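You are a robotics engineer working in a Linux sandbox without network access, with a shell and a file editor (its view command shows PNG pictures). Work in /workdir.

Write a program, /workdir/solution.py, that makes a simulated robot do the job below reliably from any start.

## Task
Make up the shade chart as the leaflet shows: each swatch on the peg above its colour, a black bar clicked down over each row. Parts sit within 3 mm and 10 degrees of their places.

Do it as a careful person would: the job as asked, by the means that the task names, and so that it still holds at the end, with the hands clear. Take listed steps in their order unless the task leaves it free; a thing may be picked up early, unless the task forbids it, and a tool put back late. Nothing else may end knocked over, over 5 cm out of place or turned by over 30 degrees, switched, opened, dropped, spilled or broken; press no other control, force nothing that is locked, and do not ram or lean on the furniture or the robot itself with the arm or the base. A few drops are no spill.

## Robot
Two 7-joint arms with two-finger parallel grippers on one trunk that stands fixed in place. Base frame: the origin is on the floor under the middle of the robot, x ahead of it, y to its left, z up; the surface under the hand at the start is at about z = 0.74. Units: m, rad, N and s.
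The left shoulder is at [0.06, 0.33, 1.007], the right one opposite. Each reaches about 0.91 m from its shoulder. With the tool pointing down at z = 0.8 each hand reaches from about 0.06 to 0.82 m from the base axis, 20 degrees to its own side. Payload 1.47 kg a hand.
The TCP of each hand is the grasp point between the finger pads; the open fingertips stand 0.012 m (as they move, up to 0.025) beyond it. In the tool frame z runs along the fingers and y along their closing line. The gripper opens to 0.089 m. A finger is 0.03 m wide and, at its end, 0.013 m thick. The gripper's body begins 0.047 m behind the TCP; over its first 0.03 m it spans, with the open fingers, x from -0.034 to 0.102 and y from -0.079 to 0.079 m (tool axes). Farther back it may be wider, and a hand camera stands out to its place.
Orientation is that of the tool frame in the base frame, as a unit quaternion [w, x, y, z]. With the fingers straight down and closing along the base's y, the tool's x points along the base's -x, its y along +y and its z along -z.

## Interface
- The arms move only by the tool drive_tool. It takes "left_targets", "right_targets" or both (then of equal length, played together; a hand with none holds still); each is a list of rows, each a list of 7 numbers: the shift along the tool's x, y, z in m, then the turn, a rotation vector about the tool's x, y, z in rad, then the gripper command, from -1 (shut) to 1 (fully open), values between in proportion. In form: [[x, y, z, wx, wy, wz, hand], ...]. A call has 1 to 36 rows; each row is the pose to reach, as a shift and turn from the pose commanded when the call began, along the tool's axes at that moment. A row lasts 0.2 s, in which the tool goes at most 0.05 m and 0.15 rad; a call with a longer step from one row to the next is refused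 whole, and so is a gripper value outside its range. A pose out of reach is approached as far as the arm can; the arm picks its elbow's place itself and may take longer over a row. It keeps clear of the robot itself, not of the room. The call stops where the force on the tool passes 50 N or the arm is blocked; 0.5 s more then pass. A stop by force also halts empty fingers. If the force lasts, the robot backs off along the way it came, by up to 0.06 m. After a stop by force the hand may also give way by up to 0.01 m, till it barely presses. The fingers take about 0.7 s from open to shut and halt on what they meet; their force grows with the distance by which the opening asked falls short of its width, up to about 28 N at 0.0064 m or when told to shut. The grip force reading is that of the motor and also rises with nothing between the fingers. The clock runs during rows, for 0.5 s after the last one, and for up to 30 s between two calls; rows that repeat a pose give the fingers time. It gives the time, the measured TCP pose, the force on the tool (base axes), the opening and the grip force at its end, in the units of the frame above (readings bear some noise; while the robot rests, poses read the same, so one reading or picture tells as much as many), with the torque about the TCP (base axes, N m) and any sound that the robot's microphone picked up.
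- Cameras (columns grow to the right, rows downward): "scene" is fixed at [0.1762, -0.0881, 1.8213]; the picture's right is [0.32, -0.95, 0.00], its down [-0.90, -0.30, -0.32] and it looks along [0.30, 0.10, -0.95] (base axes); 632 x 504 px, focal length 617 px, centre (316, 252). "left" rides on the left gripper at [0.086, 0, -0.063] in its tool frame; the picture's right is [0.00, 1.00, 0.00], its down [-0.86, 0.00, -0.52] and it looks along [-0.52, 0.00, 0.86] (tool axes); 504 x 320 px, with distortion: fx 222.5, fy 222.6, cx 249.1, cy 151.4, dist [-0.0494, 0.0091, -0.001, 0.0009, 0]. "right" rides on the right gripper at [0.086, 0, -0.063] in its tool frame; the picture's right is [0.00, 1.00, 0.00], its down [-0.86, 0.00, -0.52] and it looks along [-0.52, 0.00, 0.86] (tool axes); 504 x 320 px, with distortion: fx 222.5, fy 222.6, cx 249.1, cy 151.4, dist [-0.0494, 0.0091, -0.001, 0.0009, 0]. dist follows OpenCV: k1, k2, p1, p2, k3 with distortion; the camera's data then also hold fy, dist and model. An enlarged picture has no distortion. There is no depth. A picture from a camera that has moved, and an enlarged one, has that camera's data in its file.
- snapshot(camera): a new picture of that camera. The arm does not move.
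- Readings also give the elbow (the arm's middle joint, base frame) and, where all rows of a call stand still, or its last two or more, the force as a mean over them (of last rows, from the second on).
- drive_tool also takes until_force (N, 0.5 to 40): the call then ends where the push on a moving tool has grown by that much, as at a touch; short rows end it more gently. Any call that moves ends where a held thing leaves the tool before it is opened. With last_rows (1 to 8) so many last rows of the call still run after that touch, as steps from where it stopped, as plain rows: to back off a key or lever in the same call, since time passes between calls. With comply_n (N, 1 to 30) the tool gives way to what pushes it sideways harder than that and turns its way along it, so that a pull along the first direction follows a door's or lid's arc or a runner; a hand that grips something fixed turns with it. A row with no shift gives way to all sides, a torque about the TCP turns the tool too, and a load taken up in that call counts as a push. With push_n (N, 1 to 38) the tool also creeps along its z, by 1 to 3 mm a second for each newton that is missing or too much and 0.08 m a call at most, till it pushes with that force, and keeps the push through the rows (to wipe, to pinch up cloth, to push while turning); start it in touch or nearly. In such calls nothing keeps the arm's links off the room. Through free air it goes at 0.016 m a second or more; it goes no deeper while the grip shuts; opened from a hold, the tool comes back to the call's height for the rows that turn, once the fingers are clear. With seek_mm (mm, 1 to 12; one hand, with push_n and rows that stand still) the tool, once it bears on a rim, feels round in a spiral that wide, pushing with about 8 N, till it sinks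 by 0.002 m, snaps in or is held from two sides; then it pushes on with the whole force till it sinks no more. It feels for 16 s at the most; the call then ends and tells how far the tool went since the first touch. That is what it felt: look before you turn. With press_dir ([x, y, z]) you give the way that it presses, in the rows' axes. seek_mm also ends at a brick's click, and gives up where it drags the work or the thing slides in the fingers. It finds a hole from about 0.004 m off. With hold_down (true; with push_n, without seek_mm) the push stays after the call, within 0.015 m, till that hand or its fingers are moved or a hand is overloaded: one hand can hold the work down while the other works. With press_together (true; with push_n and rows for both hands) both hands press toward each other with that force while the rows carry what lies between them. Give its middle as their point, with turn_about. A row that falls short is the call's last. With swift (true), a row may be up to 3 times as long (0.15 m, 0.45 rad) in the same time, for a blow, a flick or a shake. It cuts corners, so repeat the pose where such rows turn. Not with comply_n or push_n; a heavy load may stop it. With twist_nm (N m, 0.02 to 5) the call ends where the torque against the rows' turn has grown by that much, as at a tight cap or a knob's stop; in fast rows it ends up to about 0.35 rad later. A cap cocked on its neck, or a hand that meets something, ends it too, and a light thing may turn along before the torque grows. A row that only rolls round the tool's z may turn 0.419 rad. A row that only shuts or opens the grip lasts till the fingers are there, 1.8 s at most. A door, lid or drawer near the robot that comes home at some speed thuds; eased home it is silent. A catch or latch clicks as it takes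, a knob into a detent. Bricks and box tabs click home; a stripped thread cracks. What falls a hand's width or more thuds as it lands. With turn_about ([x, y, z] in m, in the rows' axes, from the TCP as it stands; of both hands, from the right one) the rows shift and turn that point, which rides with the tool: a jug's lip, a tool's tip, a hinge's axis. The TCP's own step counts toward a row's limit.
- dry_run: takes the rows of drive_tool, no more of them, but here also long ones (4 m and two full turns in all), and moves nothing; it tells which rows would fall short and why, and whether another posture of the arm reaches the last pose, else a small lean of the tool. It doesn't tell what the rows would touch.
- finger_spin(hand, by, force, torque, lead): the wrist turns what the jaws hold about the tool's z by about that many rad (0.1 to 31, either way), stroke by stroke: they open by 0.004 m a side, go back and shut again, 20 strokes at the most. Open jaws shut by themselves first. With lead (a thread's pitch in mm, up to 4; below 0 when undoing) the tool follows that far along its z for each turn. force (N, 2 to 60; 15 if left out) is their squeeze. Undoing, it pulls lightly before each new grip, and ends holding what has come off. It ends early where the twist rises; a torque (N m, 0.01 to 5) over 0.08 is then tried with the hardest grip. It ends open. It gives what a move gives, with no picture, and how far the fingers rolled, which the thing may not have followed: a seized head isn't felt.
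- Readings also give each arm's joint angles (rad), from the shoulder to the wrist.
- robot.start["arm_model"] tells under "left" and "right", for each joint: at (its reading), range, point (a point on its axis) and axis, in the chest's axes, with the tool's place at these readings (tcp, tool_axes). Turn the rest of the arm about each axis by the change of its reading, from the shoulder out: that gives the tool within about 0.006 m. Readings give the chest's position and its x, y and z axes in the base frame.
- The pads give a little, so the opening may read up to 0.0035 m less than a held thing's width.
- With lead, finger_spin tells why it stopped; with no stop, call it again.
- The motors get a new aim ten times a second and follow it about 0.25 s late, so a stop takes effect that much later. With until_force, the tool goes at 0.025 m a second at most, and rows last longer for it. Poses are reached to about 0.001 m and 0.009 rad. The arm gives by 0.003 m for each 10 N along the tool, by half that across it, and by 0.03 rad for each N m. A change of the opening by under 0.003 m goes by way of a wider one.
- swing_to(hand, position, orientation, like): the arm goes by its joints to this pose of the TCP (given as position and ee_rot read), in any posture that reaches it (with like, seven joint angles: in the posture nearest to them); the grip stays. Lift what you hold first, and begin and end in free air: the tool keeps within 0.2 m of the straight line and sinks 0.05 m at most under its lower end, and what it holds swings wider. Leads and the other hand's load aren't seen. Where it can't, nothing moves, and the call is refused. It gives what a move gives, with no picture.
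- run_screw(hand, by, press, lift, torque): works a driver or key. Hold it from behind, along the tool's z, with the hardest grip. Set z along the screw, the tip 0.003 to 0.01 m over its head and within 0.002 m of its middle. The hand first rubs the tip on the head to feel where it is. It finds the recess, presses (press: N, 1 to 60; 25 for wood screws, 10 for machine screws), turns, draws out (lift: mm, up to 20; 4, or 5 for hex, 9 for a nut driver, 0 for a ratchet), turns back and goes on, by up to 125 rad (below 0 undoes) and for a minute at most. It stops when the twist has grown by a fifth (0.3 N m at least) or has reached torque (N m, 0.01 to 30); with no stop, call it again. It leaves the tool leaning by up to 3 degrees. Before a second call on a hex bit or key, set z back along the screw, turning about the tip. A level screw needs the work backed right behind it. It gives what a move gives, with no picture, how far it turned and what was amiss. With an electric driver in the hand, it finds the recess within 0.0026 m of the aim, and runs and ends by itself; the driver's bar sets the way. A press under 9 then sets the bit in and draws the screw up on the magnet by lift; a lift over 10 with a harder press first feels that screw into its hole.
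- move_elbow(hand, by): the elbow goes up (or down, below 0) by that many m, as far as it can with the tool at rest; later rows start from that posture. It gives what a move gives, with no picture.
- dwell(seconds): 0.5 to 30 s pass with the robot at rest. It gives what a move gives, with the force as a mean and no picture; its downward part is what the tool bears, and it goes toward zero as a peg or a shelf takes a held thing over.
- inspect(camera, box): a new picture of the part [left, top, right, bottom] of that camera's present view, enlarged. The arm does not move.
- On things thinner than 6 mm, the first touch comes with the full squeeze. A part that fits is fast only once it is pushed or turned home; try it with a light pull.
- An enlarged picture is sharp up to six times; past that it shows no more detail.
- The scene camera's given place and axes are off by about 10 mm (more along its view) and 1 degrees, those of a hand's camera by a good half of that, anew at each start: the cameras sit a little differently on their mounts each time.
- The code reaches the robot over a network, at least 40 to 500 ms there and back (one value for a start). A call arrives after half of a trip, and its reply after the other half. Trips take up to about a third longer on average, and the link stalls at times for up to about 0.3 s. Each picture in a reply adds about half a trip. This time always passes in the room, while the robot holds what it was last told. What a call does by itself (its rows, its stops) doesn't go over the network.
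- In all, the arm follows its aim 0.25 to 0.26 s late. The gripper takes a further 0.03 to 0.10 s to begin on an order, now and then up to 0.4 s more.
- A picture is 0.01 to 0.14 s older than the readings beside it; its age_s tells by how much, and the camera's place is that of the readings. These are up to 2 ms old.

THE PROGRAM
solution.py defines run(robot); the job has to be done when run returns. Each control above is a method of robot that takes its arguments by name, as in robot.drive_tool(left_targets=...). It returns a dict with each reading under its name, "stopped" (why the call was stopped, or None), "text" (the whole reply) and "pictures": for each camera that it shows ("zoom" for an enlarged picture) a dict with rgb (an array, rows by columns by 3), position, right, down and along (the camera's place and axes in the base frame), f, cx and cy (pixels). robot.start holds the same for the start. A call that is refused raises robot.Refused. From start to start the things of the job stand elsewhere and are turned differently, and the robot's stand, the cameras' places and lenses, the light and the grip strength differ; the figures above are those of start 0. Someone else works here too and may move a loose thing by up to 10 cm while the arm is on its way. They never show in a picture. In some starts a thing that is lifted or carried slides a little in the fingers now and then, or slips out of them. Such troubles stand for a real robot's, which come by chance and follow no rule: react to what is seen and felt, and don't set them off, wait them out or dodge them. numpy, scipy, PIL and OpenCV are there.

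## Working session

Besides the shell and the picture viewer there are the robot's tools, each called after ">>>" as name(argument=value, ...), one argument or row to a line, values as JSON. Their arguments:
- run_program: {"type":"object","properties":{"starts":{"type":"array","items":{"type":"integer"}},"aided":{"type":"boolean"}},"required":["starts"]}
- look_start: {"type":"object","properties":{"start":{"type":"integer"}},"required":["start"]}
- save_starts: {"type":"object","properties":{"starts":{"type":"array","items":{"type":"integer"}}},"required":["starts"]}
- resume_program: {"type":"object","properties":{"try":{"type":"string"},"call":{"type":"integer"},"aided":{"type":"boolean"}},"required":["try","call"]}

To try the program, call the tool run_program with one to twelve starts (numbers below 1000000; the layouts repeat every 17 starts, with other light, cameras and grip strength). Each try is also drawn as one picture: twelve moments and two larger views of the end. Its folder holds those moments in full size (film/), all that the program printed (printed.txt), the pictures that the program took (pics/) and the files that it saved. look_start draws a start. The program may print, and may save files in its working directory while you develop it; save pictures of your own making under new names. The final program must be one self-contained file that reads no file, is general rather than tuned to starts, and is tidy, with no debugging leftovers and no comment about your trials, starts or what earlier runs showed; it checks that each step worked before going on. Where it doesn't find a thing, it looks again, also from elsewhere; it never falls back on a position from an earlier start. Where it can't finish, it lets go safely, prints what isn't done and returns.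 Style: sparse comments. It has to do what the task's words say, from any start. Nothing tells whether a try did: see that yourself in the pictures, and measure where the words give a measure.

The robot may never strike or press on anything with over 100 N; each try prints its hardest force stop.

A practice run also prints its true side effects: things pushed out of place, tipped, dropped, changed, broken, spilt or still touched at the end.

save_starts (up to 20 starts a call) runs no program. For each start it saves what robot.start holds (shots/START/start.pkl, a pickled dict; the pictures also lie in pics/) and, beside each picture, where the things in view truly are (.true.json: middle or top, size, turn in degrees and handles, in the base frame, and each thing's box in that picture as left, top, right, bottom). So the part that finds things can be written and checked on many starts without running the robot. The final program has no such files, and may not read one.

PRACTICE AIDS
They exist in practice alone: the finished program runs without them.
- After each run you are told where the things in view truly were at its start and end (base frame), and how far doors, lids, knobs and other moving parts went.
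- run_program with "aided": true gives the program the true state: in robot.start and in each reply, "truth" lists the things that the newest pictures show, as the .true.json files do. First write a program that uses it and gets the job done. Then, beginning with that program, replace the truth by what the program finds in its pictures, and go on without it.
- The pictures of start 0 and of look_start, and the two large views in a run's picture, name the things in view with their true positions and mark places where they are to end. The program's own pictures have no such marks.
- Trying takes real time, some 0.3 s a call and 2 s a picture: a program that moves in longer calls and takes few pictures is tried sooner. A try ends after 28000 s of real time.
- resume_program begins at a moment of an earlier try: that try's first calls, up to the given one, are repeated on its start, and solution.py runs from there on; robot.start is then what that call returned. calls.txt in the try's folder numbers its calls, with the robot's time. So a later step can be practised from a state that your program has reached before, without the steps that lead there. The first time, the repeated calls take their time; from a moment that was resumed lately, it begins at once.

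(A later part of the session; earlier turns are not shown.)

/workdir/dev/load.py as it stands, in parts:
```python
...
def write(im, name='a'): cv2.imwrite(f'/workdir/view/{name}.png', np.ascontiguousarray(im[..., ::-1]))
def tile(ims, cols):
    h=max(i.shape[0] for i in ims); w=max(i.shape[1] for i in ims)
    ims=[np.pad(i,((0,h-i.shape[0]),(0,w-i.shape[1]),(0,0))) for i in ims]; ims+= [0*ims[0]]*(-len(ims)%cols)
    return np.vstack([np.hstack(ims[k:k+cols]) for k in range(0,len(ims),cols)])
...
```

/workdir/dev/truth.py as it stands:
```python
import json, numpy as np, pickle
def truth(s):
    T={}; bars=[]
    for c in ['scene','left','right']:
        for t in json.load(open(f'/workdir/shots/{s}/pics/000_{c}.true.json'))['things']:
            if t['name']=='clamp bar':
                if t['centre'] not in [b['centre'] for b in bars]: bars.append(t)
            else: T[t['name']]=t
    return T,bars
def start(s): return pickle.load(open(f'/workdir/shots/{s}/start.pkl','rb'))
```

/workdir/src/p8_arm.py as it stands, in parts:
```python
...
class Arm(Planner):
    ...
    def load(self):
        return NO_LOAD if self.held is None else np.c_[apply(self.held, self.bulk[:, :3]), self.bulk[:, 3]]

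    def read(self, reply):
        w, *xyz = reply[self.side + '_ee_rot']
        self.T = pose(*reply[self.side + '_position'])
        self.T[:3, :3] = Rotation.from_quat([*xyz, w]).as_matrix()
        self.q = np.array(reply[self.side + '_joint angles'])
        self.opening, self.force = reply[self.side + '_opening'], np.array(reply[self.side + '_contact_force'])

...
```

```bash
cd /workdir; cat src/p9_job.py; echo ------; cat dev/build.sh dev/harness.py; echo -----; cat dev/e6.py; echo -----; cat dev/load.py
```

```text
class Job:
    def __init__(self, robot):
        pictures = [Picture(data) for data in robot.start['pictures'].values()]
        sheet = TABLE + BOARD[2]
        board, _ = max((find_board(p, pose(0.58, 0, sheet), 0.33) for p in pictures), key=lambda found: found[1])
        wall = min(find_wall(pictures, board, TABLE)[0], 0.5) - 0.02
        self.room = Room(TABLE, wall, board, find_leaflet(pictures, board, TABLE)[0] @ pose(-0.02))
        self.left, self.right = Arm(robot, 'left', self.room), Arm(robot, 'right', self.room)
        self.left.other, self.right.other = self.right, self.left

    def take_turn(self, arm):
        arm.other.park()
        return arm

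    def view_board(self, arm, count):
        """Pictures of the board from directions as different as the arm can manage."""
        pictures, taken = [], []
        for distance in (0.30, 0.22, 0.26, 0.2, 0.24)[:count]:
            poses, slant = arm.lookouts(self.room.board[:3, 3], distance)
            turns = Rotation.from_matrix(poses[:, :3, :3])
            novelty = np.min([(turns * r.inv()).magnitude() + 2 * norm(poses[:, :3, 2] - r.as_matrix()[:, 2], axis=1) for r in taken], 0) if taken else -slant
            taken.append(turns[arm.go(poses[:, None], -novelty)])
            pictures.append(arm.look())
        return pictures

    def calibrate(self, arm):
        """Work out how the hand's camera sits on its mount, and where the board is."""
        model = board_model()
        pictures = self.view_board(self.take_turn(arm), 5)
        seen = [find_board(picture, self.room.board, 0.15)[0] for picture in pictures]
        seen = [fit([p], model, loose(T), (0.003, 0.003, 0.006, 0.02, 0.008, 0.008), 0.003)[0] for p, T in zip(pictures, seen)]
        sightings = [Sighting(p, model, T, 0.002) for p, T in zip(pictures, seen)]
        level = pose(*seen[0][:2, 3], self.room.board[2, 3], heading(seen[0]))

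        def misses(x):
            for picture in pictures:
                picture.remount(x[:6])
            return np.concatenate([s.misses(level @ pose(*x[6:])) for s in sightings])

        spread = np.array([0.005] * 3 + [0.008] * 3 + [0.02, 0.02, 0.0005, 0.05])
        x = spread * least_squares(lambda x: np.r_[misses(x * spread), x], np.zeros(10), loss='soft_l1').x
        x = adjust(misses, x, spread)
        misses(x)
        arm.mount, self.room.board = x[:6], level @ pose(*x[6:])
        print('cal', arm.side, x, [round(s.agreement(self.room.board), 2) for s in sightings], self.room.board[:3, 3], heading(self.room.board))
        return pictures

    def scan(self, arm, centres, half):
        """Pictures of patches of the table."""
        pictures = []
        for centre in centres:
            poses, slant = arm.lookouts(centre, 0.28)
            try:
                arm.go(poses[:, None], slant)
            except Trouble:
                continue
            pictures.append(arm.look(centre + grid((-half, half), (-half, half), [0])))
        return pictures


------
#!/bin/bash
cd /workdir; cat src/p*.py > /tmp/body.py
if [ -z "$1" ]; then cp /tmp/body.py solution.py; else cat /tmp/body.py dev/harness.py dev/$1.py > solution.py; fi
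python -m py_compile solution.py && wc -l solution.py
import pickle, time as _time
np.set_printoptions(precision=4, suppress=True, linewidth=220)
LOG = []
class Spy:
    def __init__(self, robot):
        self.r, self.start, self.Refused, self.last, self.n = robot, robot.start, robot.Refused, robot.start, 0
        self.truth = robot.start.get('truth'); self.job = None
    def __getattr__(self, name):
        def call(**kw):
            try:
                reply = getattr(self.r, name)(**kw)
            except self.Refused as e:
                print('   REFUSED', name, e); raise
            self.n += 1
            if reply.get('pictures'):
                import inspect as _i
                self.truth = reply.get('truth')
                side = kw['camera']; arm = getattr(self.job, side, None)
                LOG.append(dict(n=self.n, side=side, stack=[f.function for f in _i.stack(0)[2:6]], pic=list(reply['pictures'].values())[0], truth=self.truth,
                                T=getattr(arm, 'T', None), mount=getattr(arm, 'mount', None), opening=getattr(arm, 'opening', None), board=self.job.room.board, held=getattr(arm, 'held', None)))
            else:
                self.last = reply
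                notes = [l[:150] for l in reply['text'].split('\n') if not l.startswith(('left_', 'right_', 'chest', 'time', 'stops so far', 'hardest')) and 'changed by as much' not in l]
                if notes: print('   NOTE', self.n, name, notes)
                if name == 'swing_to':
                    dq = abs(np.array(reply[kw['hand'] + '_joint angles']) - kw['like'])
                    if dq.max() > 0.35: print('   POSTURE', self.n, np.round(kw['like'], 2), reply[kw['hand'] + '_joint angles'])
            return reply
        return call
def save(**extra):
    for l in LOG:
        l['pic'] = dict(l['pic'], rgb=cv2.imencode('.png', l['pic']['rgb'])[1])
    pickle.dump((LOG, extra), open('log.pkl', 'wb'))
-----
def run(robot):
    robot = Spy(robot); t0 = _time.process_time()
    job = robot.job = Job(robot); room = job.room
    try:
        print('rough', room.board[:3, 3], heading(room.board), 'wall', room.wall, 'leaflet', room.leaflet[:3, 3], heading(room.leaflet))
        P = job.calibrate(job.right)
        b = room.board[:3, 3] * (1, 1, 0) + (0, 0, room.table)
        job.scan(job.right, [b + (dx, -0.28, 0) for dx in (-0.06, 0.06)], 0.19)
        P += job.calibrate(job.left)
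        room.leaflet, ql = find_leaflet(P, room.board, room.table); wall, qw = find_wall(P, room.board, room.table)
        print('fine wall', wall, qw, 'leaflet', room.leaflet[:3, 3], heading(room.leaflet), ql)
        room.wall = min(wall, 0.6) - 0.005
        ys = np.linspace(b[1] + 0.21, room.wall - 0.13, 2)
        job.scan(job.left, [np.array([b[0] + dx, y, room.table]) for y, dxs in zip(ys, ((-0.06, 0.09, 0.24), (0.24, 0.09, -0.06))) for dx in dxs], 0.11)
        job.left.park()
    finally:
        print('time', robot.last['time'], 'cpu', _time.process_time() - t0, 'calls', robot.n)
        save(room=vars(room), mounts={a.side: a.mount for a in (job.left, job.right)})
-----
import glob, pickle, time, sys
for f in sorted(glob.glob('/workdir/src/p*.py')): exec(compile(open(f).read(), f, 'exec'))
from truth import truth, start
np.set_printoptions(precision=4, suppress=True, linewidth=200)
def show(a): return np.clip(np.nan_to_num(np.exp(a))-8,0,255).astype(np.uint8)
def write(im, name='a'): cv2.imwrite(f'/workdir/view/{name}.png', np.ascontiguousarray(im[..., ::-1]))
def tile(ims, cols):
    h=max(i.shape[0] for i in ims); w=max(i.shape[1] for i in ims)
    ims=[np.pad(i,((0,h-i.shape[0]),(0,w-i.shape[1]),(0,0))) for i in ims]; ims+= [0*ims[0]]*(-len(ims)%cols)
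    return np.vstack([np.hstack(ims[k:k+cols]) for k in range(0,len(ims),cols)])
def line(im, pic, P, col=(255,0,0), closed=True):
    cv2.polylines(im,[(pic.project(np.array(P))*16).astype(np.int32)],closed,col,1,cv2.LINE_AA,4)
def wrap(a): return (a+np.pi)%(2*np.pi)-np.pi
def true_board(t): return pose(*t['centre'][:2],0.754,np.radians(t['yaw']+90))
def true_swatch(t): return pose(*t['centre'][:2],t['centre'][2]-0.006,np.radians(t['yaw']+90))@pose(0.023)
def log(run):
    L, extra = pickle.load(open(glob.glob(f'/workdir/runs/{run}/log.pkl')[0], 'rb'))
    for l in L:
        l['pic'] = dict(l['pic'], rgb=cv2.imdecode(l['pic']['rgb'], 1))
        l['P'] = Picture(l['pic'], extra['mounts'][l['side']] if l['side'] != 'scene' else np.zeros(6))
        l['things'] = {t['name']: t for t in l['truth'] or []}
    return L, extra
def small(im, k): return cv2.resize(im, None, fx=k, fy=k, interpolation=cv2.INTER_AREA)
NAMES='black brown beige white red orange yellow pink purple blue green grey'.split()
def dots(im, P, shape, T, col=(255,0,0), k=1):
    for u in P.project(apply(T, shape[:, :3])): cv2.circle(im, tuple((((u+.5)*k-.5)*16).astype(int)), 16, col, -1, cv2.LINE_AA, 4)
def overlay(P, model, T, col=(255,0,0), im=None):
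    im = P.data['rgb'].copy() if im is None else im
    dots(im, P, model(apply(inv(T), P.origin)), T, col); return im
def bar_error(T, bars):
    def err(b):
        c=apply(T,(0,0,BAR[2]/2)); a=np.radians(b['yaw']); d=c-b['centre']
        return np.r_[1000*(d[0]*np.cos(a)+d[1]*np.sin(a)),1000*(-d[0]*np.sin(a)+d[1]*np.cos(a)),1000*d[2],np.degrees(wrap(2*(heading(T)-a))/2),abs(np.degrees(np.arcsin(T[2,0])))-b['tilt']]
    return min((err(b) for b in bars),key=norm)
```

View /workdir/start0/pics/000_scene.png

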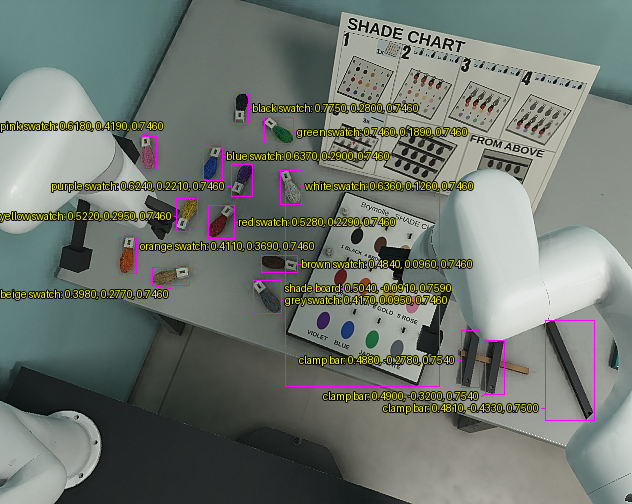

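```bash
cd /workdir; ls runs/006_start0 runs/006_start0/pics | head -60; cat dev/e4.py | head -120; cat runs/006_start0/printed.txt | cut -c1-220 | head -70; cat dev/truth.py
```

```text
runs/006_start0:
calls.txt
film
film.png
log.pkl
pics
printed.txt
solution.py

runs/006_start0/pics:
000_left.json
000_left.png
000_right.json
000_right.png
000_scene.json
000_scene.png
007_zoom.json
007_zoom.png
010_zoom.json
010_zoom.png
013_zoom.json
013_zoom.png
020_zoom.json
020_zoom.png
028_zoom.json
028_zoom.png
032_zoom.json
032_zoom.png
037_zoom.json
037_zoom.png
041_zoom.json
041_zoom.png
043_zoom.json
043_zoom.png
050_zoom.json
050_zoom.png
058_zoom.json
058_zoom.png
061_zoom.json
061_zoom.png
070_right.json
070_right.png
078_right.json
078_right.png
088_right.json
088_right.png
091_right.json
091_right.png
def run(robot):
    L, R = Arm(robot, 'left'), Arm(robot, 'right')
    KL, KR = Kinematics(robot.start, 'left'), Kinematics(robot.start, 'right')
    swing(R, KR, np.array([0.45, -0.33, 0.95]), tool_R(0.5))
    T = {t['name']: t for t in robot.start['truth']}
    B, byaw = np.array([0.5037, -0.0915, 0.754]), -1.627
    up = np.array([0, 0, 1.0])
    for name, flip, pitch, u, v in [('red', 0, 0.1, -0.069, 0.018), ('blue', np.pi, -0.75, -0.023, -0.068)]:
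        t = T[name + ' swatch']; a = np.radians(t['yaw'] + 90)
        tab = np.array(t['centre']) + 0.023 * np.array([np.cos(a), np.sin(a), 0])
        Rm = tool_R(a + flip, pitch)
        gx = 0.015 * np.clip(pitch / 0.7, -1, 1)
        g = np.array([gx, 0, 0.025])
        low = max((Rm @ [s, 0, 0.025])[2] * -1 for s in (-0.015, 0.015))
        p = tab - Rm @ g; p[2] = 0.742 + low
        swing(L, KL, p + 0.09 * up, Rm)
        L.move(p + 0.02 * up, Rm, g=G(0.036))
        L.move(p + 0.008 * up, Rm)
        L.snap('pre', [189, 150, 309, 226])
        L.move(p, Rm, until_force=3)
        r = L.drive([[0, 0, 0, 0, 0, 0, -1]]); L.g = -1; print('grip', r['left_opening'], r['left_gripper_force'], r['left_contact_force'], (L.p - p) * 1000)
        held = L.R.T @ (tab - L.p)
        L.snap('held', [189, 150, 309, 226])
        L.move(p + 0.09 * up, Rm)
        L.snap('lifted', [189, 150, 309, 226])
        peg = B + Rz(byaw) @ [u, v, 0.006]
        Rm = tool_R(byaw + np.pi / 2 + flip, pitch)
        p = peg - Rm @ held
        swing(L, KL, p + 0.08 * up, Rm)
        for h in (0.03, 0.02, 0.016, 0.013): L.move(p + h * up, Rm)
        L.snap('hover', [129, 110, 369, 262])
        for h in (0.010, 0.008, 0.006, 0.003, 0.0, -0.002): L.move(p + h * up, Rm, until_force=6)
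        L.snap('down', [129, 110, 369, 262])
        L.drive([[0, 0, 0, 0, 0, 0, G(0.026)]]); L.g = G(0.026)
        L.move(p + 0.08 * up, Rm)
        L.snap('after', [129, 60, 369, 212])
        print([t for t in LOG[-1]['truth'] if t['name'] in (name + ' swatch', 'shade board')])
    swing(L, KL, np.array([0.45, 0.25, 0.95]), tool_R(0.3))
    bar = np.array([0.488, -0.278, 0.7545]); Rm = tool_R(np.radians(3))
    p = bar + [0, 0, 0.025 - 0.0035]
    swing(R, KR, p + 0.09 * up, Rm, 0.3)
    R.move(p + 0.01 * up, Rm, g=G(0.03)); R.move(p, Rm, until_force=3)
    r = R.drive([[0, 0, 0, 0, 0, 0, -1]]); R.g = -1; print('grip', r['right_opening'], r['right_gripper_force'], r['right_contact_force'], (R.p - p) * 1000)
    held = R.R.T @ (bar - R.p); held[1] = 0
    R.move(p + 0.09 * up, Rm)
    R.snap('bar')
    Rm = tool_R(byaw)
    p = B + Rz(byaw) @ [0, 0.018, 0.0165] - Rm @ held
    swing(R, KR, p + 0.08 * up, Rm)
    for h in (0.03, 0.02, 0.016, 0.014): R.move(p + h * up, Rm)
    R.snap('barhover')
    for h in (0.011, 0.008, 0.006, 0.004, 0.002, 0.0, -0.002, -0.004): R.move(p + h * up, Rm, until_force=12); print('   torque', R.last['right_wrist_torque'])
    R.snap('bardown')
    R.drive([[0, 0, 0, 0, 0, 0, G(0.03)]]); R.g = G(0.03)
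    R.move(p + 0.08 * up, Rm)
    R.snap('barafter')
    print([t for t in LOG[-1]['truth'] if t['name'] in ('clamp bar', 'shade board')])
    save()
swing [ True] err [0.  0.  0.1] [-0.  2.  1.] q [ 0.   -0.25  0.    2.35  0.    1.04  2.64] dq [ 0.02  0.   -0.02 -0.   -0.01  0.    0.  ] dt 6.5 None []
swing [ True] err [-0.5  0.3  0.2] [ 0. -1. -1.] q [0.21 0.18 0.   2.18 0.01 0.68 3.11] dq [ 0.17  0.   -0.17  0.    0.05  0.   -0.04] dt 13.9 None []
left to [0.55   0.2235 0.7884] err mm [-1.5 -0.1  0.6] mrad [ 1.  3. -1.] F [-0.1, -0.6, -0.2] op 0.0356 0.0 t 14.9 q [ 0.37  0.33 -0.15  2.22  0.11  0.5   3.03] []
left to [0.55   0.2235 0.7764] err mm [ 1.5 -0.8 -0.4] mrad [ 1.  3. -1.] F [-0.7, -0.4, -0.1] op 0.0356 0.1 t 15.7 q [ 0.4   0.37 -0.18  2.21  0.15  0.48  3.  ] []
left to [0.55   0.2235 0.7684] err mm [-0.8  0.2 -0.2] mrad [ 3. -7. -0.] F [0.2, -0.1, 0.2] op 0.0356 0.1 t 16.7 q [ 0.44  0.39 -0.22  2.22  0.18  0.44  2.98] []
grip 0.016 27.8 [-0.7, -0.6, 0.6] [-0.7639  0.0762 -0.1726]
left to [0.55   0.2235 0.8584] err mm [-0.5  0.9 -0.3] mrad [-2. -1. -3.] F [0.4, -0.3, 0.0] op 0.016 28.0 t 19.2 q [ 0.49  0.19 -0.28  2.18  0.09  0.68  3.04] []
swing [ True] err [ 0.1  0.4 -0. ] [ 1. -0.  4.] q [ 0.67  0.43  0.    1.8  -0.08  0.83 -2.48] dq [-0.04  0.    0.04  0.   -0.03 -0.    0.02] dt 7.1 None []
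left to [ 0.5246 -0.0236  0.8122] err mm [0.7 2.  2.2] mrad [-1. -4. -4.] F [0.6, 0.5, 0.0] op 0.016 28.2 t 27.3 q [ 0.65  0.51  0.01  1.84 -0.09  0.71 -2.47] []
left to [ 0.5246 -0.0236  0.8022] err mm [-1.4 -1.6  0.4] mrad [-3. -2. -6.] F [0.3, -0.1, 0.4] op 0.016 27.2 t 28.1 q [ 0.66  0.53  0.01  1.84 -0.1   0.69 -2.46] []
left to [ 0.5246 -0.0236  0.7982] err mm [-0.5  0.2 -1.3] mrad [ 5. 10.  4.] F [0.3, 0.5, -0.2] op 0.016 28.3 t 29.0 q [ 0.65  0.55  0.01  1.83 -0.1   0.7  -2.46] []
left to [ 0.5246 -0.0236  0.7952] err mm [-0.5  0.1 -0.5] mrad [ 1. -2.  4.] F [-0.4, 0.8, -0.3] op 0.016 27.9 t 29.8 q [ 0.66  0.54  0.01  1.84 -0.1   0.67 -2.45] []
left to [ 0.5246 -0.0236  0.7922] err mm [ 0.2 -0.  -1.2] mrad [-1. -2. -6.] F [-0.6, 0.7, 0.4] op 0.016 27.4 t 30.7 q [ 0.65  0.55  0.01  1.84 -0.1   0.66 -2.46] []
left to [ 0.5246 -0.0236  0.7902] err mm [-0.2 -0.1 -0.5] mrad [ 0. -4.  6.] F [-0.2, -0.1, 0.3] op 0.016 28.2 t 31.4 q [ 0.66  0.55  0.01  1.84 -0.1   0.66 -2.45] []
left to [ 0.5246 -0.0236  0.7882] err mm [ 0.3 -0.1  0.6] mrad [-3.  6. -4.] F [1.1, 0.5, 0.1] op 0.016 28.0 t 32.2 q [ 0.65  0.56  0.02  1.84 -0.1   0.67 -2.47] []
left to [ 0.5246 -0.0236  0.7852] err mm [0.1 0.5 0.2] mrad [ 0. -4.  6.] F [2.9, -0.4, 0.3] op 0.016 27.8 t 33.2 q [ 0.66  0.56  0.01  1.85 -0.11  0.65 -2.44] []
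left to [ 0.5246 -0.0236  0.7822] err mm [0.1 0.4 0.6] mrad [-3. -0. -4.] F [2.8, -0.2, 0.2] op 0.016 28.1 t 34.0 q [ 0.65  0.56  0.02  1.85 -0.1   0.65 -2.46] []
left to [ 0.5246 -0.0236  0.7802] err mm [ 0.1 -0.6  2. ] mrad [ 5. -0. -4.] F [-0.3, 1.8, 3.1] op 0.016 28.0 t 34.7 q [ 0.66  0.57  0.01  1.84 -0.11  0.66 -2.45] []
left to [ 0.5246 -0.0236  0.8622] err mm [ 0.4  2.4 -0.7] mrad [1. 4. 4.] F [-0.5, -0.3, -0.2] op 0.0259 0.0 t 37.5 q [ 0.63  0.43  0.04  1.8  -0.1   0.83 -2.47] []
[{'name': 'shade board', 'centre': [0.504, -0.091, 0.759], 'size': [0.248, 0.298, 0.038], 'yaw': -93.0, 'tilt': 0, 'foot_top_z': [0.74, 0.777]}, {'name': 'red swatch', 'centre': [0.502, -0.023, 0.76], 'size': [0.026, 0.0
swing [ True] err [ 0.2 -0.2 -0.1] [ 1. -4. -4.] q [-0.05  0.38  0.    2.01 -2.04 -0.01  2.02] dq [-0.06  0.    0.06  0.   -0.01  0.02 -0.01] dt 6.7 None []
left to [0.6539 0.2906 0.7905] err mm [-1.8  0.2 -2.2] mrad [-1. 11.  1.] F [0.0, -0.1, -0.4] op 0.0359 0.2 t 45.5 q [-0.28  0.55  0.28  1.97 -2.36  0.15  2.27] ['the left forearm leant on something, up to 13 N', 'stops 
left to [0.6539 0.2906 0.7785] err mm [ 1.2 -3.3  7.1] mrad [ 0.  3. -3.] F [-0.4, -0.5, 0.2] op 0.0359 0.0 t 47.3 q [-0.21  0.56  0.22  1.95 -2.41  0.14  2.35] ['the left forearm leant on something, up to 43 N', 'hardes
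left to [0.6539 0.2906 0.7705] err mm [ 0.9 -0.2 -0.4] mrad [ 0.  3. -3.] F [0.3, 0.3, 0.8] op 0.0359 0.1 t 48.6 q [-0.24  0.6   0.26  1.94 -2.46  0.18  2.37] ['hardest press of base, trunk or arm so far: 40 N', 'stops s
grip 0.016 28.4 [-0.6, 0.4, 1.2] [ 1.176  -0.091   0.6832]
left to [0.6539 0.2906 0.8605] err mm [0.9 0.5 0.3] mrad [0. 1. 8.] F [-1.1, 0.0, -0.6] op 0.016 28.1 t 51.1 q [-0.04  0.38 -0.02  2.01 -2.01 -0.02  2.  ] ['hardest press of base, trunk or arm so far: 40 N', 'stops so fa
swing [ True] err [-0.1  0.9 -0.3] [3. 0. 6.] q [ 0.94  0.22  0.    2.23 -1.32  0.58  2.  ] dq [-0.01  0.    0.01 -0.    0.01  0.01 -0.  ] dt 2.4 None ['hardest press of base, trunk or arm so far: 40 N', 'stops so far: 2
left to [ 0.4321 -0.0646  0.8152] err mm [ 0.2 -1.   1.8] mrad [-3.  0. -1.] F [-1.0, -0.6, 0.1] op 0.016 27.5 t 54.5 q [ 0.94  0.34 -0.    2.21 -1.48  0.55  2.18] ['hardest press of base, trunk or arm so far: 40 N', 'st
left to [ 0.4321 -0.0646  0.8052] err mm [ 0.3  2.  -1.2] mrad [-3.  0. -1.] F [-0.3, -0.4, 1.2] op 0.016 28.2 t 55.3 q [ 0.94  0.37 -0.01  2.2  -1.52  0.55  2.23] ['hardest press of base, trunk or arm so far: 40 N', 'st
left to [ 0.4321 -0.0646  0.8012] err mm [-0.7 -0.  -0.1] mrad [ 6.  3. -4.] F [0.2, -0.2, 0.6] op 0.016 27.6 t 56.1 q [ 0.94  0.38 -0.    2.2  -1.51  0.55  2.22] ['hardest press of base, trunk or arm so far: 40 N', 'sto
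left to [ 0.4321 -0.0646  0.7982] err mm [ 1.8  0.1 -0.2] mrad [-3.  0. -1.] F [-0.4, -0.1, 0.5] op 0.016 27.8 t 56.8 q [ 0.94  0.39 -0.01  2.19 -1.53  0.55  2.24] ['hardest press of base, trunk or arm so far: 40 N', 'st
left to [ 0.4321 -0.0646  0.7952] err mm [-0.7 -0.7  1. ] mrad [-3.  0. -3.] F [0.3, 0.1, 1.0] op 0.016 28.1 t 57.7 q [ 0.94  0.39 -0.01  2.19 -1.53  0.55  2.25] ['hardest press of base, trunk or arm so far: 40 N', 'stop
left to [ 0.4321 -0.0646  0.7932] err mm [-0.5  0.2 -0.7] mrad [ 6. -4.  3.] F [0.1, -1.2, 0.3] op 0.016 27.8 t 58.5 q [ 0.95  0.4  -0.01  2.19 -1.54  0.56  2.26] ['hardest press of base, trunk or arm so far: 40 N', 'sto
left to [ 0.4321 -0.0646  0.7912] err mm [-0.  -0.3 -0.9] mrad [1. 5. 5.] F [-0.7, 0.4, -0.6] op 0.016 27.4 t 59.3 q [ 0.94  0.41 -0.01  2.18 -1.53  0.55  2.26] ['hardest press of base, trunk or arm so far: 40 N', 'stops
left to [ 0.4321 -0.0646  0.7882] err mm [0.8 0.1 0.7] mrad [-4. -8. -5.] F [0.1, -0.6, -0.2] op 0.016 28.1 t 60.1 q [ 0.94  0.41 -0.01  2.19 -1.57  0.55  2.29] ['hardest press of base, trunk or arm so far: 40 N', 'stops
left to [ 0.4321 -0.0646  0.7852] err mm [ 1.1 -0.2  0.1] mrad [-1.  5.  4.] F [-0.7, 0.7, 0.1] op 0.016 28.0 t 60.9 q [ 0.94  0.42 -0.01  2.18 -1.55  0.55  2.27] ['hardest press of base, trunk or arm so far: 40 N', 'sto
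left to [ 0.4321 -0.0646  0.7832] err mm [ 0.9 -0.2  2.1] mrad [ 1.  0. -1.] F [1.5, 2.2, 2.6] op 0.016 28.0 t 61.7 q [ 0.94  0.42 -0.01  2.18 -1.56  0.55  2.28] ['hardest press of base, trunk or arm so far: 40 N', 'stop
left to [ 0.4321 -0.0646  0.8652] err mm [-2.  -0.4  1.1] mrad [ 2.  3. -3.] F [0.1, -0.9, 0.5] op 0.0261 0.1 t 64.2 q [ 0.92  0.21  0.03  2.23 -1.32  0.58  2.  ] ['hardest press of base, trunk or arm so far: 40 N', 'sto
[{'name': 'shade board', 'centre': [0.504, -0.091, 0.759], 'size': [0.248, 0.298, 0.038], 'yaw': -93.0, 'tilt': 0, 'foot_top_z': [0.74, 0.777]}, {'name': 'blue swatch', 'centre': [0.414, -0.064, 0.76], 'size': [0.026, 0.
swing [ True] err [ 0.   0.2 -0.3] [4. 3. 1.] q [ 0.2  -0.22  0.    2.32 -0.    1.04 -2.64] dq [ 0.04  0.   -0.04 -0.   -0.01  0.    0.01] dt 6.1 None ['hardest press of base, trunk or arm so far: 40 N', 'stops so far: 2
swing [ True] err [-0.4  0.3  0.2] [-4. -2. -0.] q [-0.18  0.02  0.3   2.34 -0.01  0.79 -3.07] dq [ 0.02 -0.   -0.02  0.   -0.   -0.    0.  ] dt 71.0 None ['hardest press of base, trunk or arm so far: 40 N', 'stops so fa
right to [ 0.488 -0.278  0.786] err mm [-0.7 -1.6 -1.2] mrad [-4. -2. -0.] F [-0.2, 0.3, 0.8] op 0.0305 0.1 t 79.0 q [-0.15  0.21  0.26  2.39 -0.11  0.55 -3.  ] ['hardest press of base, trunk or arm so far: 40 N', 'stops
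right to [ 0.488 -0.278  0.776] err mm [0.8 0.8 1.2] mrad [ 4.  0. -0.] F [-0.5, 0.0, -0.6] op 0.0305 0.0 t 79.9 q [-0.15  0.23  0.26  2.39 -0.11  0.53 -3.  ] ['hardest press of base, trunk or arm so far: 40 N', 'stops s
grip 0.0139 28.5 [0.4, -0.2, -0.1] [0.7 0.8 1.3]
right to [ 0.488 -0.278  0.866] err mm [ 2.5 -3.4  0. ] mrad [ 2.  6. -0.] F [-0.1, 0.9, -0.8] op 0.0139 27.4 t 82.5 q [-0.18  0.03  0.29  2.32 -0.01  0.8  -3.08] ['hardest press of base, trunk or arm so far: 40 N', 'sto
swing [ True] err [-0.1 -0.5 -0.1] [-1.  1.  2.] q [ 0.47  0.27  0.    1.99  0.    0.89 -1.04] dq [-0.05  0.    0.06 -0.   -0.02  0.    0.01] dt 3.1 None ['hardest press of base, trunk or arm so far: 40 N', 'stops so far
right to [ 0.5216 -0.0933  0.8233] err mm [0.4 2.  1.4] mrad [ 1. -7. -3.] F [-0.2, 0.2, 0.1] op 0.0139 27.8 t 86.6 q [ 0.48  0.35  0.    2.03 -0.    0.76 -1.03] ['hardest press of base, trunk or arm so far: 40 N', 'stop
right to [ 0.5216 -0.0933  0.8133] err mm [-0.5 -0.  -0.9] mrad [-1.  4. -3.] F [0.1, 0.5, 0.7] op 0.0139 27.6 t 87.4 q [ 0.47  0.37  0.    2.03 -0.    0.74 -1.03] ['hardest press of base, trunk or arm so far: 40 N', 'st
right to [ 0.5216 -0.0933  0.8093] err mm [ 0.1 -0.2 -0.3] mrad [-1.  4.  5.] F [-0.2, 0.0, -0.7] op 0.0139 28.2 t 88.2 q [ 0.47  0.38  0.01  2.03 -0.    0.74 -1.04] ['hardest press of base, trunk or arm so far: 40 N', '
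right to [ 0.5216 -0.0933  0.8073] err mm [0.4 0.1 0.1] mrad [ 3. -6. -3.] F [0.7, -0.4, -1.1] op 0.0139 27.9 t 89.0 q [ 0.47  0.38  0.    2.04 -0.    0.72 -1.03] ['hardest press of base, trunk or arm so far: 40 N', 'sto
right to [ 0.5216 -0.0933  0.8043] err mm [ 0.7 -1.2  0.1] mrad [-1.  4.  5.] F [0.0, 0.1, -0.6] op 0.0139 27.9 t 89.9 q [ 0.46  0.39  0.01  2.03 -0.    0.72 -1.04] ['hardest press of base, trunk or arm so far: 40 N', 's
   torque [-0.01, 0.03, -0.01]
right to [ 0.5216 -0.0933  0.8013] err mm [-0.1  0.3 -0.5] mrad [-4.  2. -2.] F [0.5, -0.5, -0.5] op 0.0139 28.2 t 90.7 q [ 0.47  0.4   0.    2.04 -0.    0.71 -1.03] ['hardest press of base, trunk or arm so far: 40 N', '
   torque [-0.01, -0.01, 0.02]
right to [ 0.5216 -0.0933  0.7993] err mm [-0.   0.1  0.4] mrad [ 8. -3. -2.] F [-0.8, -0.3, -0.2] op 0.0139 27.5 t 91.4 q [ 0.46  0.39  0.01  2.05  0.    0.7  -1.04] ['hardest press of base, trunk or arm so far: 40 N', 
   torque [0.01, 0.03, -0.02]
right to [ 0.5216 -0.0933  0.7973] err mm [-0.1  0.1 -0.6] mrad [-3.  3. -2.] F [0.3, -0.7, -0.1] op 0.0139 28.0 t 92.2 q [ 0.47  0.4   0.01  2.04 -0.    0.7  -1.03] ['hardest press of base, trunk or arm so far: 40 N', '
   torque [0.0, 0.01, 0.0]
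right to [ 0.5216 -0.0933  0.7953] err mm [-0.6  0.1  0. ] mrad [ 1. -7. -2.] F [0.9, 0.5, -0.3] op 0.0139 27.6 t 93.0 q [ 0.47  0.4   0.01  2.05 -0.01  0.68 -1.03] ['hardest press of base, trunk or arm so far: 40 N', 's
   torque [-0.05, -0.02, 0.11]
right to [ 0.5216 -0.0933  0.7933] err mm [-0.  -0.2  0.6] mrad [ 0.  0. -0.] F [0.0, 0.2, 0.6] op 0.0139 27.7 t 94.1 q [ 0.47  0.41  0.01  2.04 -0.    0.69 -1.04] ['heard: snap', 'hardest press of base, trunk or arm so 
   torque [0.05, -0.1, -0.01]
right to [ 0.5216 -0.0933  0.7913] err mm [-0.  -0.2  2.6] mrad [ 0.  0. -0.] F [-2.4, -1.1, 3.9] op 0.0139 28.2 t 94.9 q [ 0.47  0.41  0.01  2.04 -0.    0.69 -1.04] ['hardest press of base, trunk or arm so far: 40 N', '
   torque [0.01, -0.02, 0.04]
right to [ 0.5216 -0.0933  0.7893] err mm [-0.  -0.2  4.6] mrad [ 0.  0. -0.] F [0.2, -1.1, 0.5] op 0.0139 27.9 t 96.3 q [ 0.46  0.41  0.01  2.04 -0.01  0.69 -1.04] ['hardest press of base, trunk or arm so far: 40 N', 's
   torque [0.07, -0.03, -0.04]
right to [ 0.5216 -0.0933  0.8733] err mm [-0.  -1.7 -1.4] mrad [ 0.  0. -0.] F [0.4, -0.2, -0.1] op 0.0299 0.0 t 98.3 q [ 0.45  0.27  0.02  1.99 -0.01  0.88 -1.04] ['hardest press of base, trunk or arm so far: 40 N', 's
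[{'name': 'shade board', 'centre': [0.504, -0.091, 0.759], 'size': [0.248, 0.298, 0.038], 'yaw': -93.0, 'tilt': 0, 'foot_top_z': [0.74, 0.777]}, {'name': 'clamp bar', 'centre': [0.522, -0.092, 0.771], 'size': [0.23, 0.01
import json, numpy as np, pickle
def truth(s):
    T={}; bars=[]
    for c in ['scene','left','right']:
        for t in json.load(open(f'/workdir/shots/{s}/pics/000_{c}.true.json'))['things']:
            if t['name']=='clamp bar':
                if t['centre'] not in [b['centre'] for b in bars]: bars.append(t)
            else: T[t['name']]=t
    return T,bars
def start(s): return pickle.load(open(f'/workdir/shots/{s}/start.pkl','rb'))
```

```bash
cd /workdir/dev; export OPENBLAS_NUM_THREADS=1; cat > t12.py <<'EOF'
exec(open('load.py').read())
import os
ims=[]
for f in sorted(glob.glob('/workdir/runs/006_start0/pics/0[0-9][0-9]_*.png')):
    if '000_' in f: continue
    im=cv2.imread(f)[...,::-1]; im=cv2.resize(im,(504,320),interpolation=cv2.INTER_AREA)
    cv2.putText(im,os.path.basename(f),(5,15),0,0.5,(255,0,0)); ims.append(im)
print(cv2.imread(sorted(glob.glob('/workdir/runs/006_start0/pics/007_zoom.png'))[0]).shape)
write(tile([ims[k] for k in (0,2,3,4,5,8,9,12,13,14,15,11)],3))
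EOF
python t12.py
```

```text
(319, 504, 3)
```

View /workdir/view/a.png

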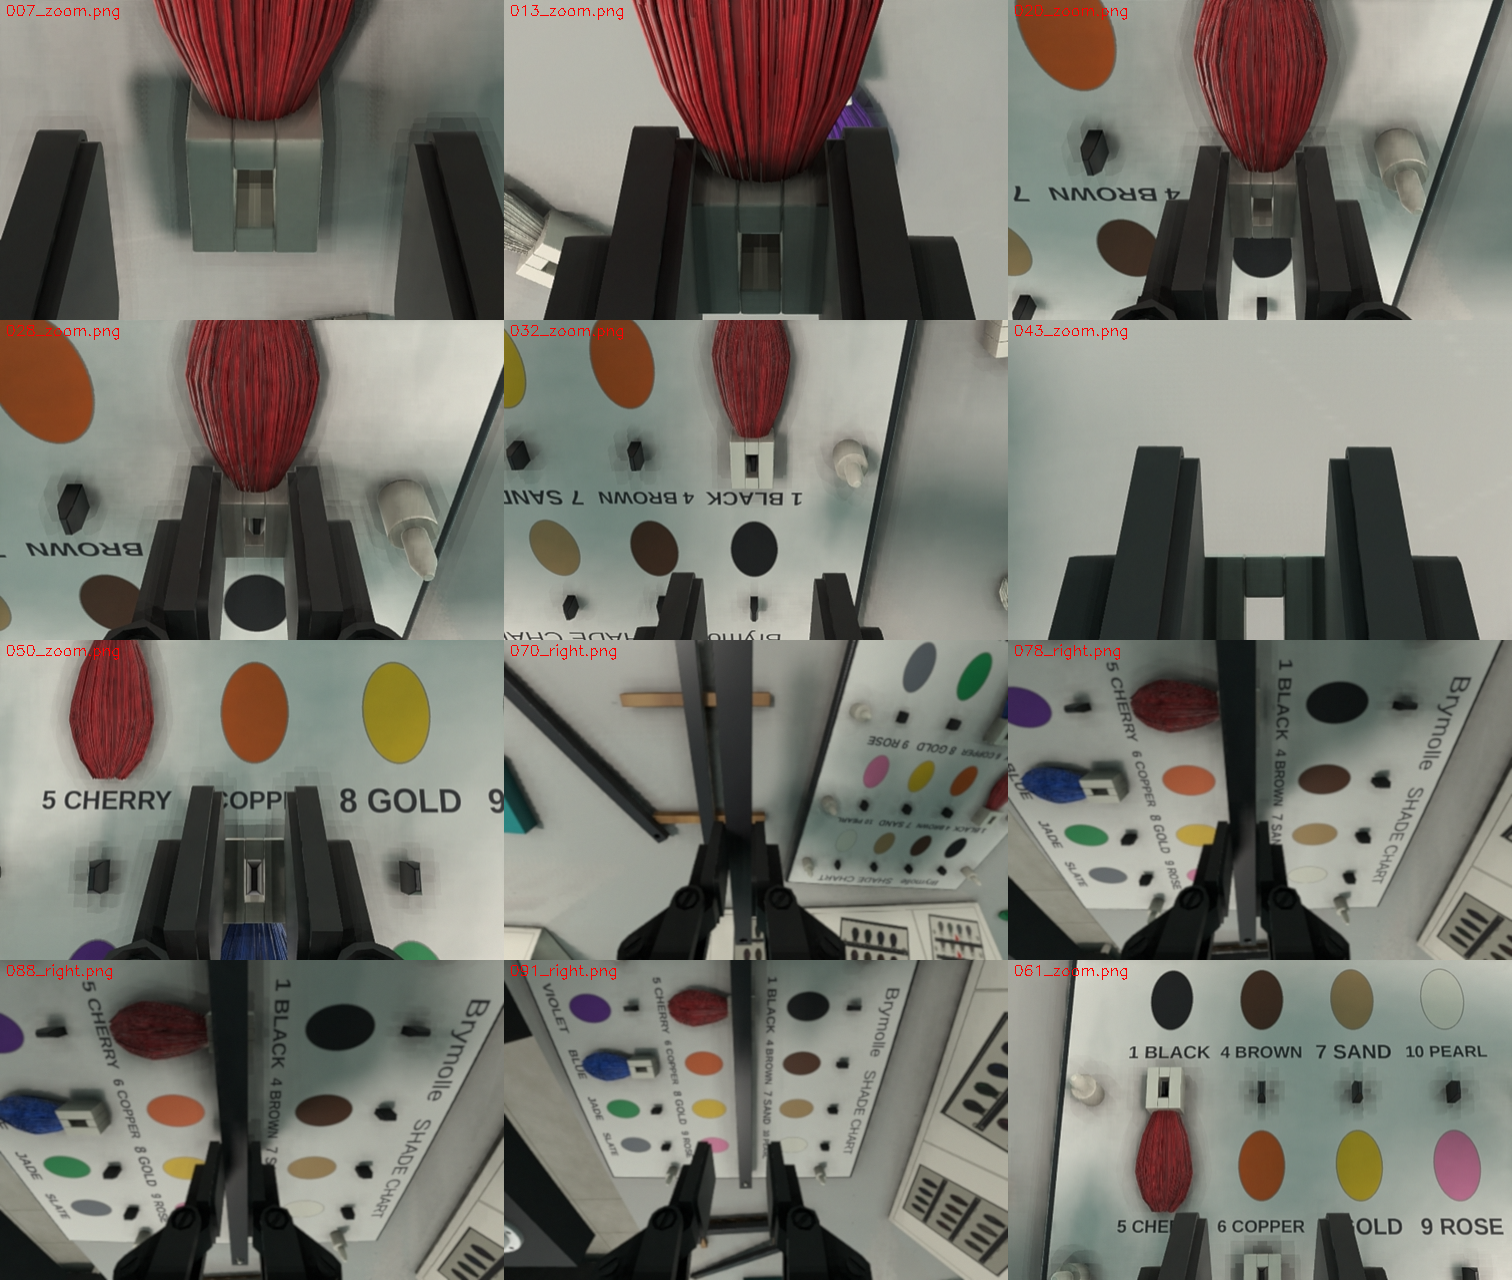

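```bash
cd /workdir/dev; export OPENBLAS_NUM_THREADS=1; cat t4.py | head -50; cat t10.py; python - <<'EOF'
import pickle
r=pickle.load(open('rooms.pkl','rb')); print(type(r), list(r)[:3] if isinstance(r,dict) else r[0])
c=pickle.load(open('colours.pkl','rb')); print(type(c), len(c), c[0] if isinstance(c,list) else list(c)[:3])
s=pickle.load(open('/workdir/shots/0/start.pkl','rb')); print(s['arm_model']['right']['range'])
EOF
```

```text
exec(open('load.py').read())
import os
NAMES='black brown beige white red orange yellow pink purple blue green grey'.split()
def grip(flip, lean, skew=0):
    G=pose(yaw=flip+skew,pitch=lean)@TOOL_DOWN
    low=-np.minimum(apply(G,(PAD,0,TIP))[...,2],apply(G,(-PAD,0,TIP))[...,2])
    c=np.einsum('...ij,...j->...i',G[...,:3,:3],np.stack([-PAD*np.clip(lean/0.7,-1,1),0*lean,0*lean+TIP],-1))
    G[...,:2,3]=-c[...,:2]; G[...,2,3]=low+0.002
    return G
def hover(T): return raised(T@pose(z=-0.035),0.035)
if not os.path.exists('rooms.pkl'):
    R={}
    for s in range(17):
        st=start(s); B=true_board(truth(s)[0]['shade board']); P=[Picture(p) for p in st['pictures'].values()]
        R[s]=(find_leaflet(P,B,0.74)[0],find_wall(P,B,0.74)[0])
    pickle.dump(R,open('rooms.pkl','wb'))
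ROOMS=pickle.load(open('rooms.pkl','rb'))
if __name__=='__main__':
  for s in map(int,sys.argv[1:]):
    st=start(s); T,bars=truth(s); B=true_board(T['shade board'])
    room=Room(0.74,ROOMS[s][1],B,ROOMS[s][0])
    L,R=Planner(st,'left',room),Planner(st,'right',room); L.other,R.other=R,L
    g=grid([0,np.pi],[-0.3,-0.15,0,0.2,0.4,0.6,0.8,0.95]); G=grip(*g.T)
    out=[]; t0=time.time()
    for i,n in enumerate(NAMES):
        if n+' swatch' not in T: out.append(n+':?'); continue
        S=true_swatch(T[n+' swatch']); P=B@pose(*PEGS[i])
        pick=L.postures(np.stack([hover(S@G),S@G],1),alone=True)[1]
        pl=[A.postures(np.stack([hover(P@G),P@G],1),alone=True)[1] for A in (L,R)]
        tot=pick+pl[0]+abs(g[:,1]); k=tot.argmin()
        if np.isfinite(tot[k]): out.append(f'{n[:3]}:{g[k,1]:.1f}/{tot[k]:.1f}')
        else:
            gg=grid([0,np.pi],[-0.3,-0.15,0,0.2,0.4,0.6,0.8,0.95],[0,-.3,.3,-.55,.55]); GG=grip(*gg.T)
            p2=L.postures(np.stack([hover(S@GG),S@GG],1),alone=True)[1]+abs(gg[:,1])+2*abs(gg[:,2]); k=p2.argmin()
            out.append(f'[{n[:3]} {S[:2,3].round(2)} pick {gg[k,1:] if np.isfinite(p2[k]) else "NONE"} L{np.isfinite(pl[0]).sum()} R{np.isfinite(pl[1]).sum()}]')
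    print(s,round(room.wall,3),round(time.time()-t0,1),' '.join(out))
exec(open('load.py').read())
out={}
for run in sys.argv[1:]:
    L,e=log(run); s=int(run.split('start')[1]); TT=truth(s%17)[0]
    for l in L: TT.update(l['things'])
    SS={k:true_swatch(t) for k,t in TT.items() if 'swatch' in k}; B=e['room']['board']; rows=[]
    D=dot_colours([l['P'] for l in L if l['side']=='left' and 'view_board' in l['stack']],B)
    for i,l in enumerate(L):
        if 'scan' not in l['stack'] or l['side']!='left': continue
        P=l['P']; d=P.axes@[(252-P.data['cx'])/P.data['f'],(160-P.data['cy'])/P.data['f'],1]; c=P.origin+d*(0.74-P.origin[2])/d[2]
        for T,col,q in find_swatches(P,c,0.17,lambda T:(abs(apply(inv(B),T[:3,3]))[:2]>BOARD[:2]).any()):
            k=min(SS,key=lambda k:difference(T,SS[k])[0]); d,a=difference(T,SS[k])
            if d<.005 and a<.2: rows.append((NAMES.index(k.split()[0]),*col,q))
            else: print('false',run,i,T[:2,3],round(q,2),round(d,3),round(a,2))
    out[run]=(D,np.array(rows)); print(run,'missing',[NAMES[k] for k in range(12) if k not in out[run][1][:,0]])
pickle.dump(out,open('colours.pkl','wb'))
<class 'dict'> [0, 1, 2]
<class 'dict'> 10 ['008_start0', '009_start1', '009_start3']
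[[-3.05433, 3.05433], [-2.02458, 2.05949], [-3.05433, 3.05433], [-0.05236, 3.15905], [-3.05433, 3.05433], [-1.65806, 3.10669], [-3.05433, 3.05433]]
```

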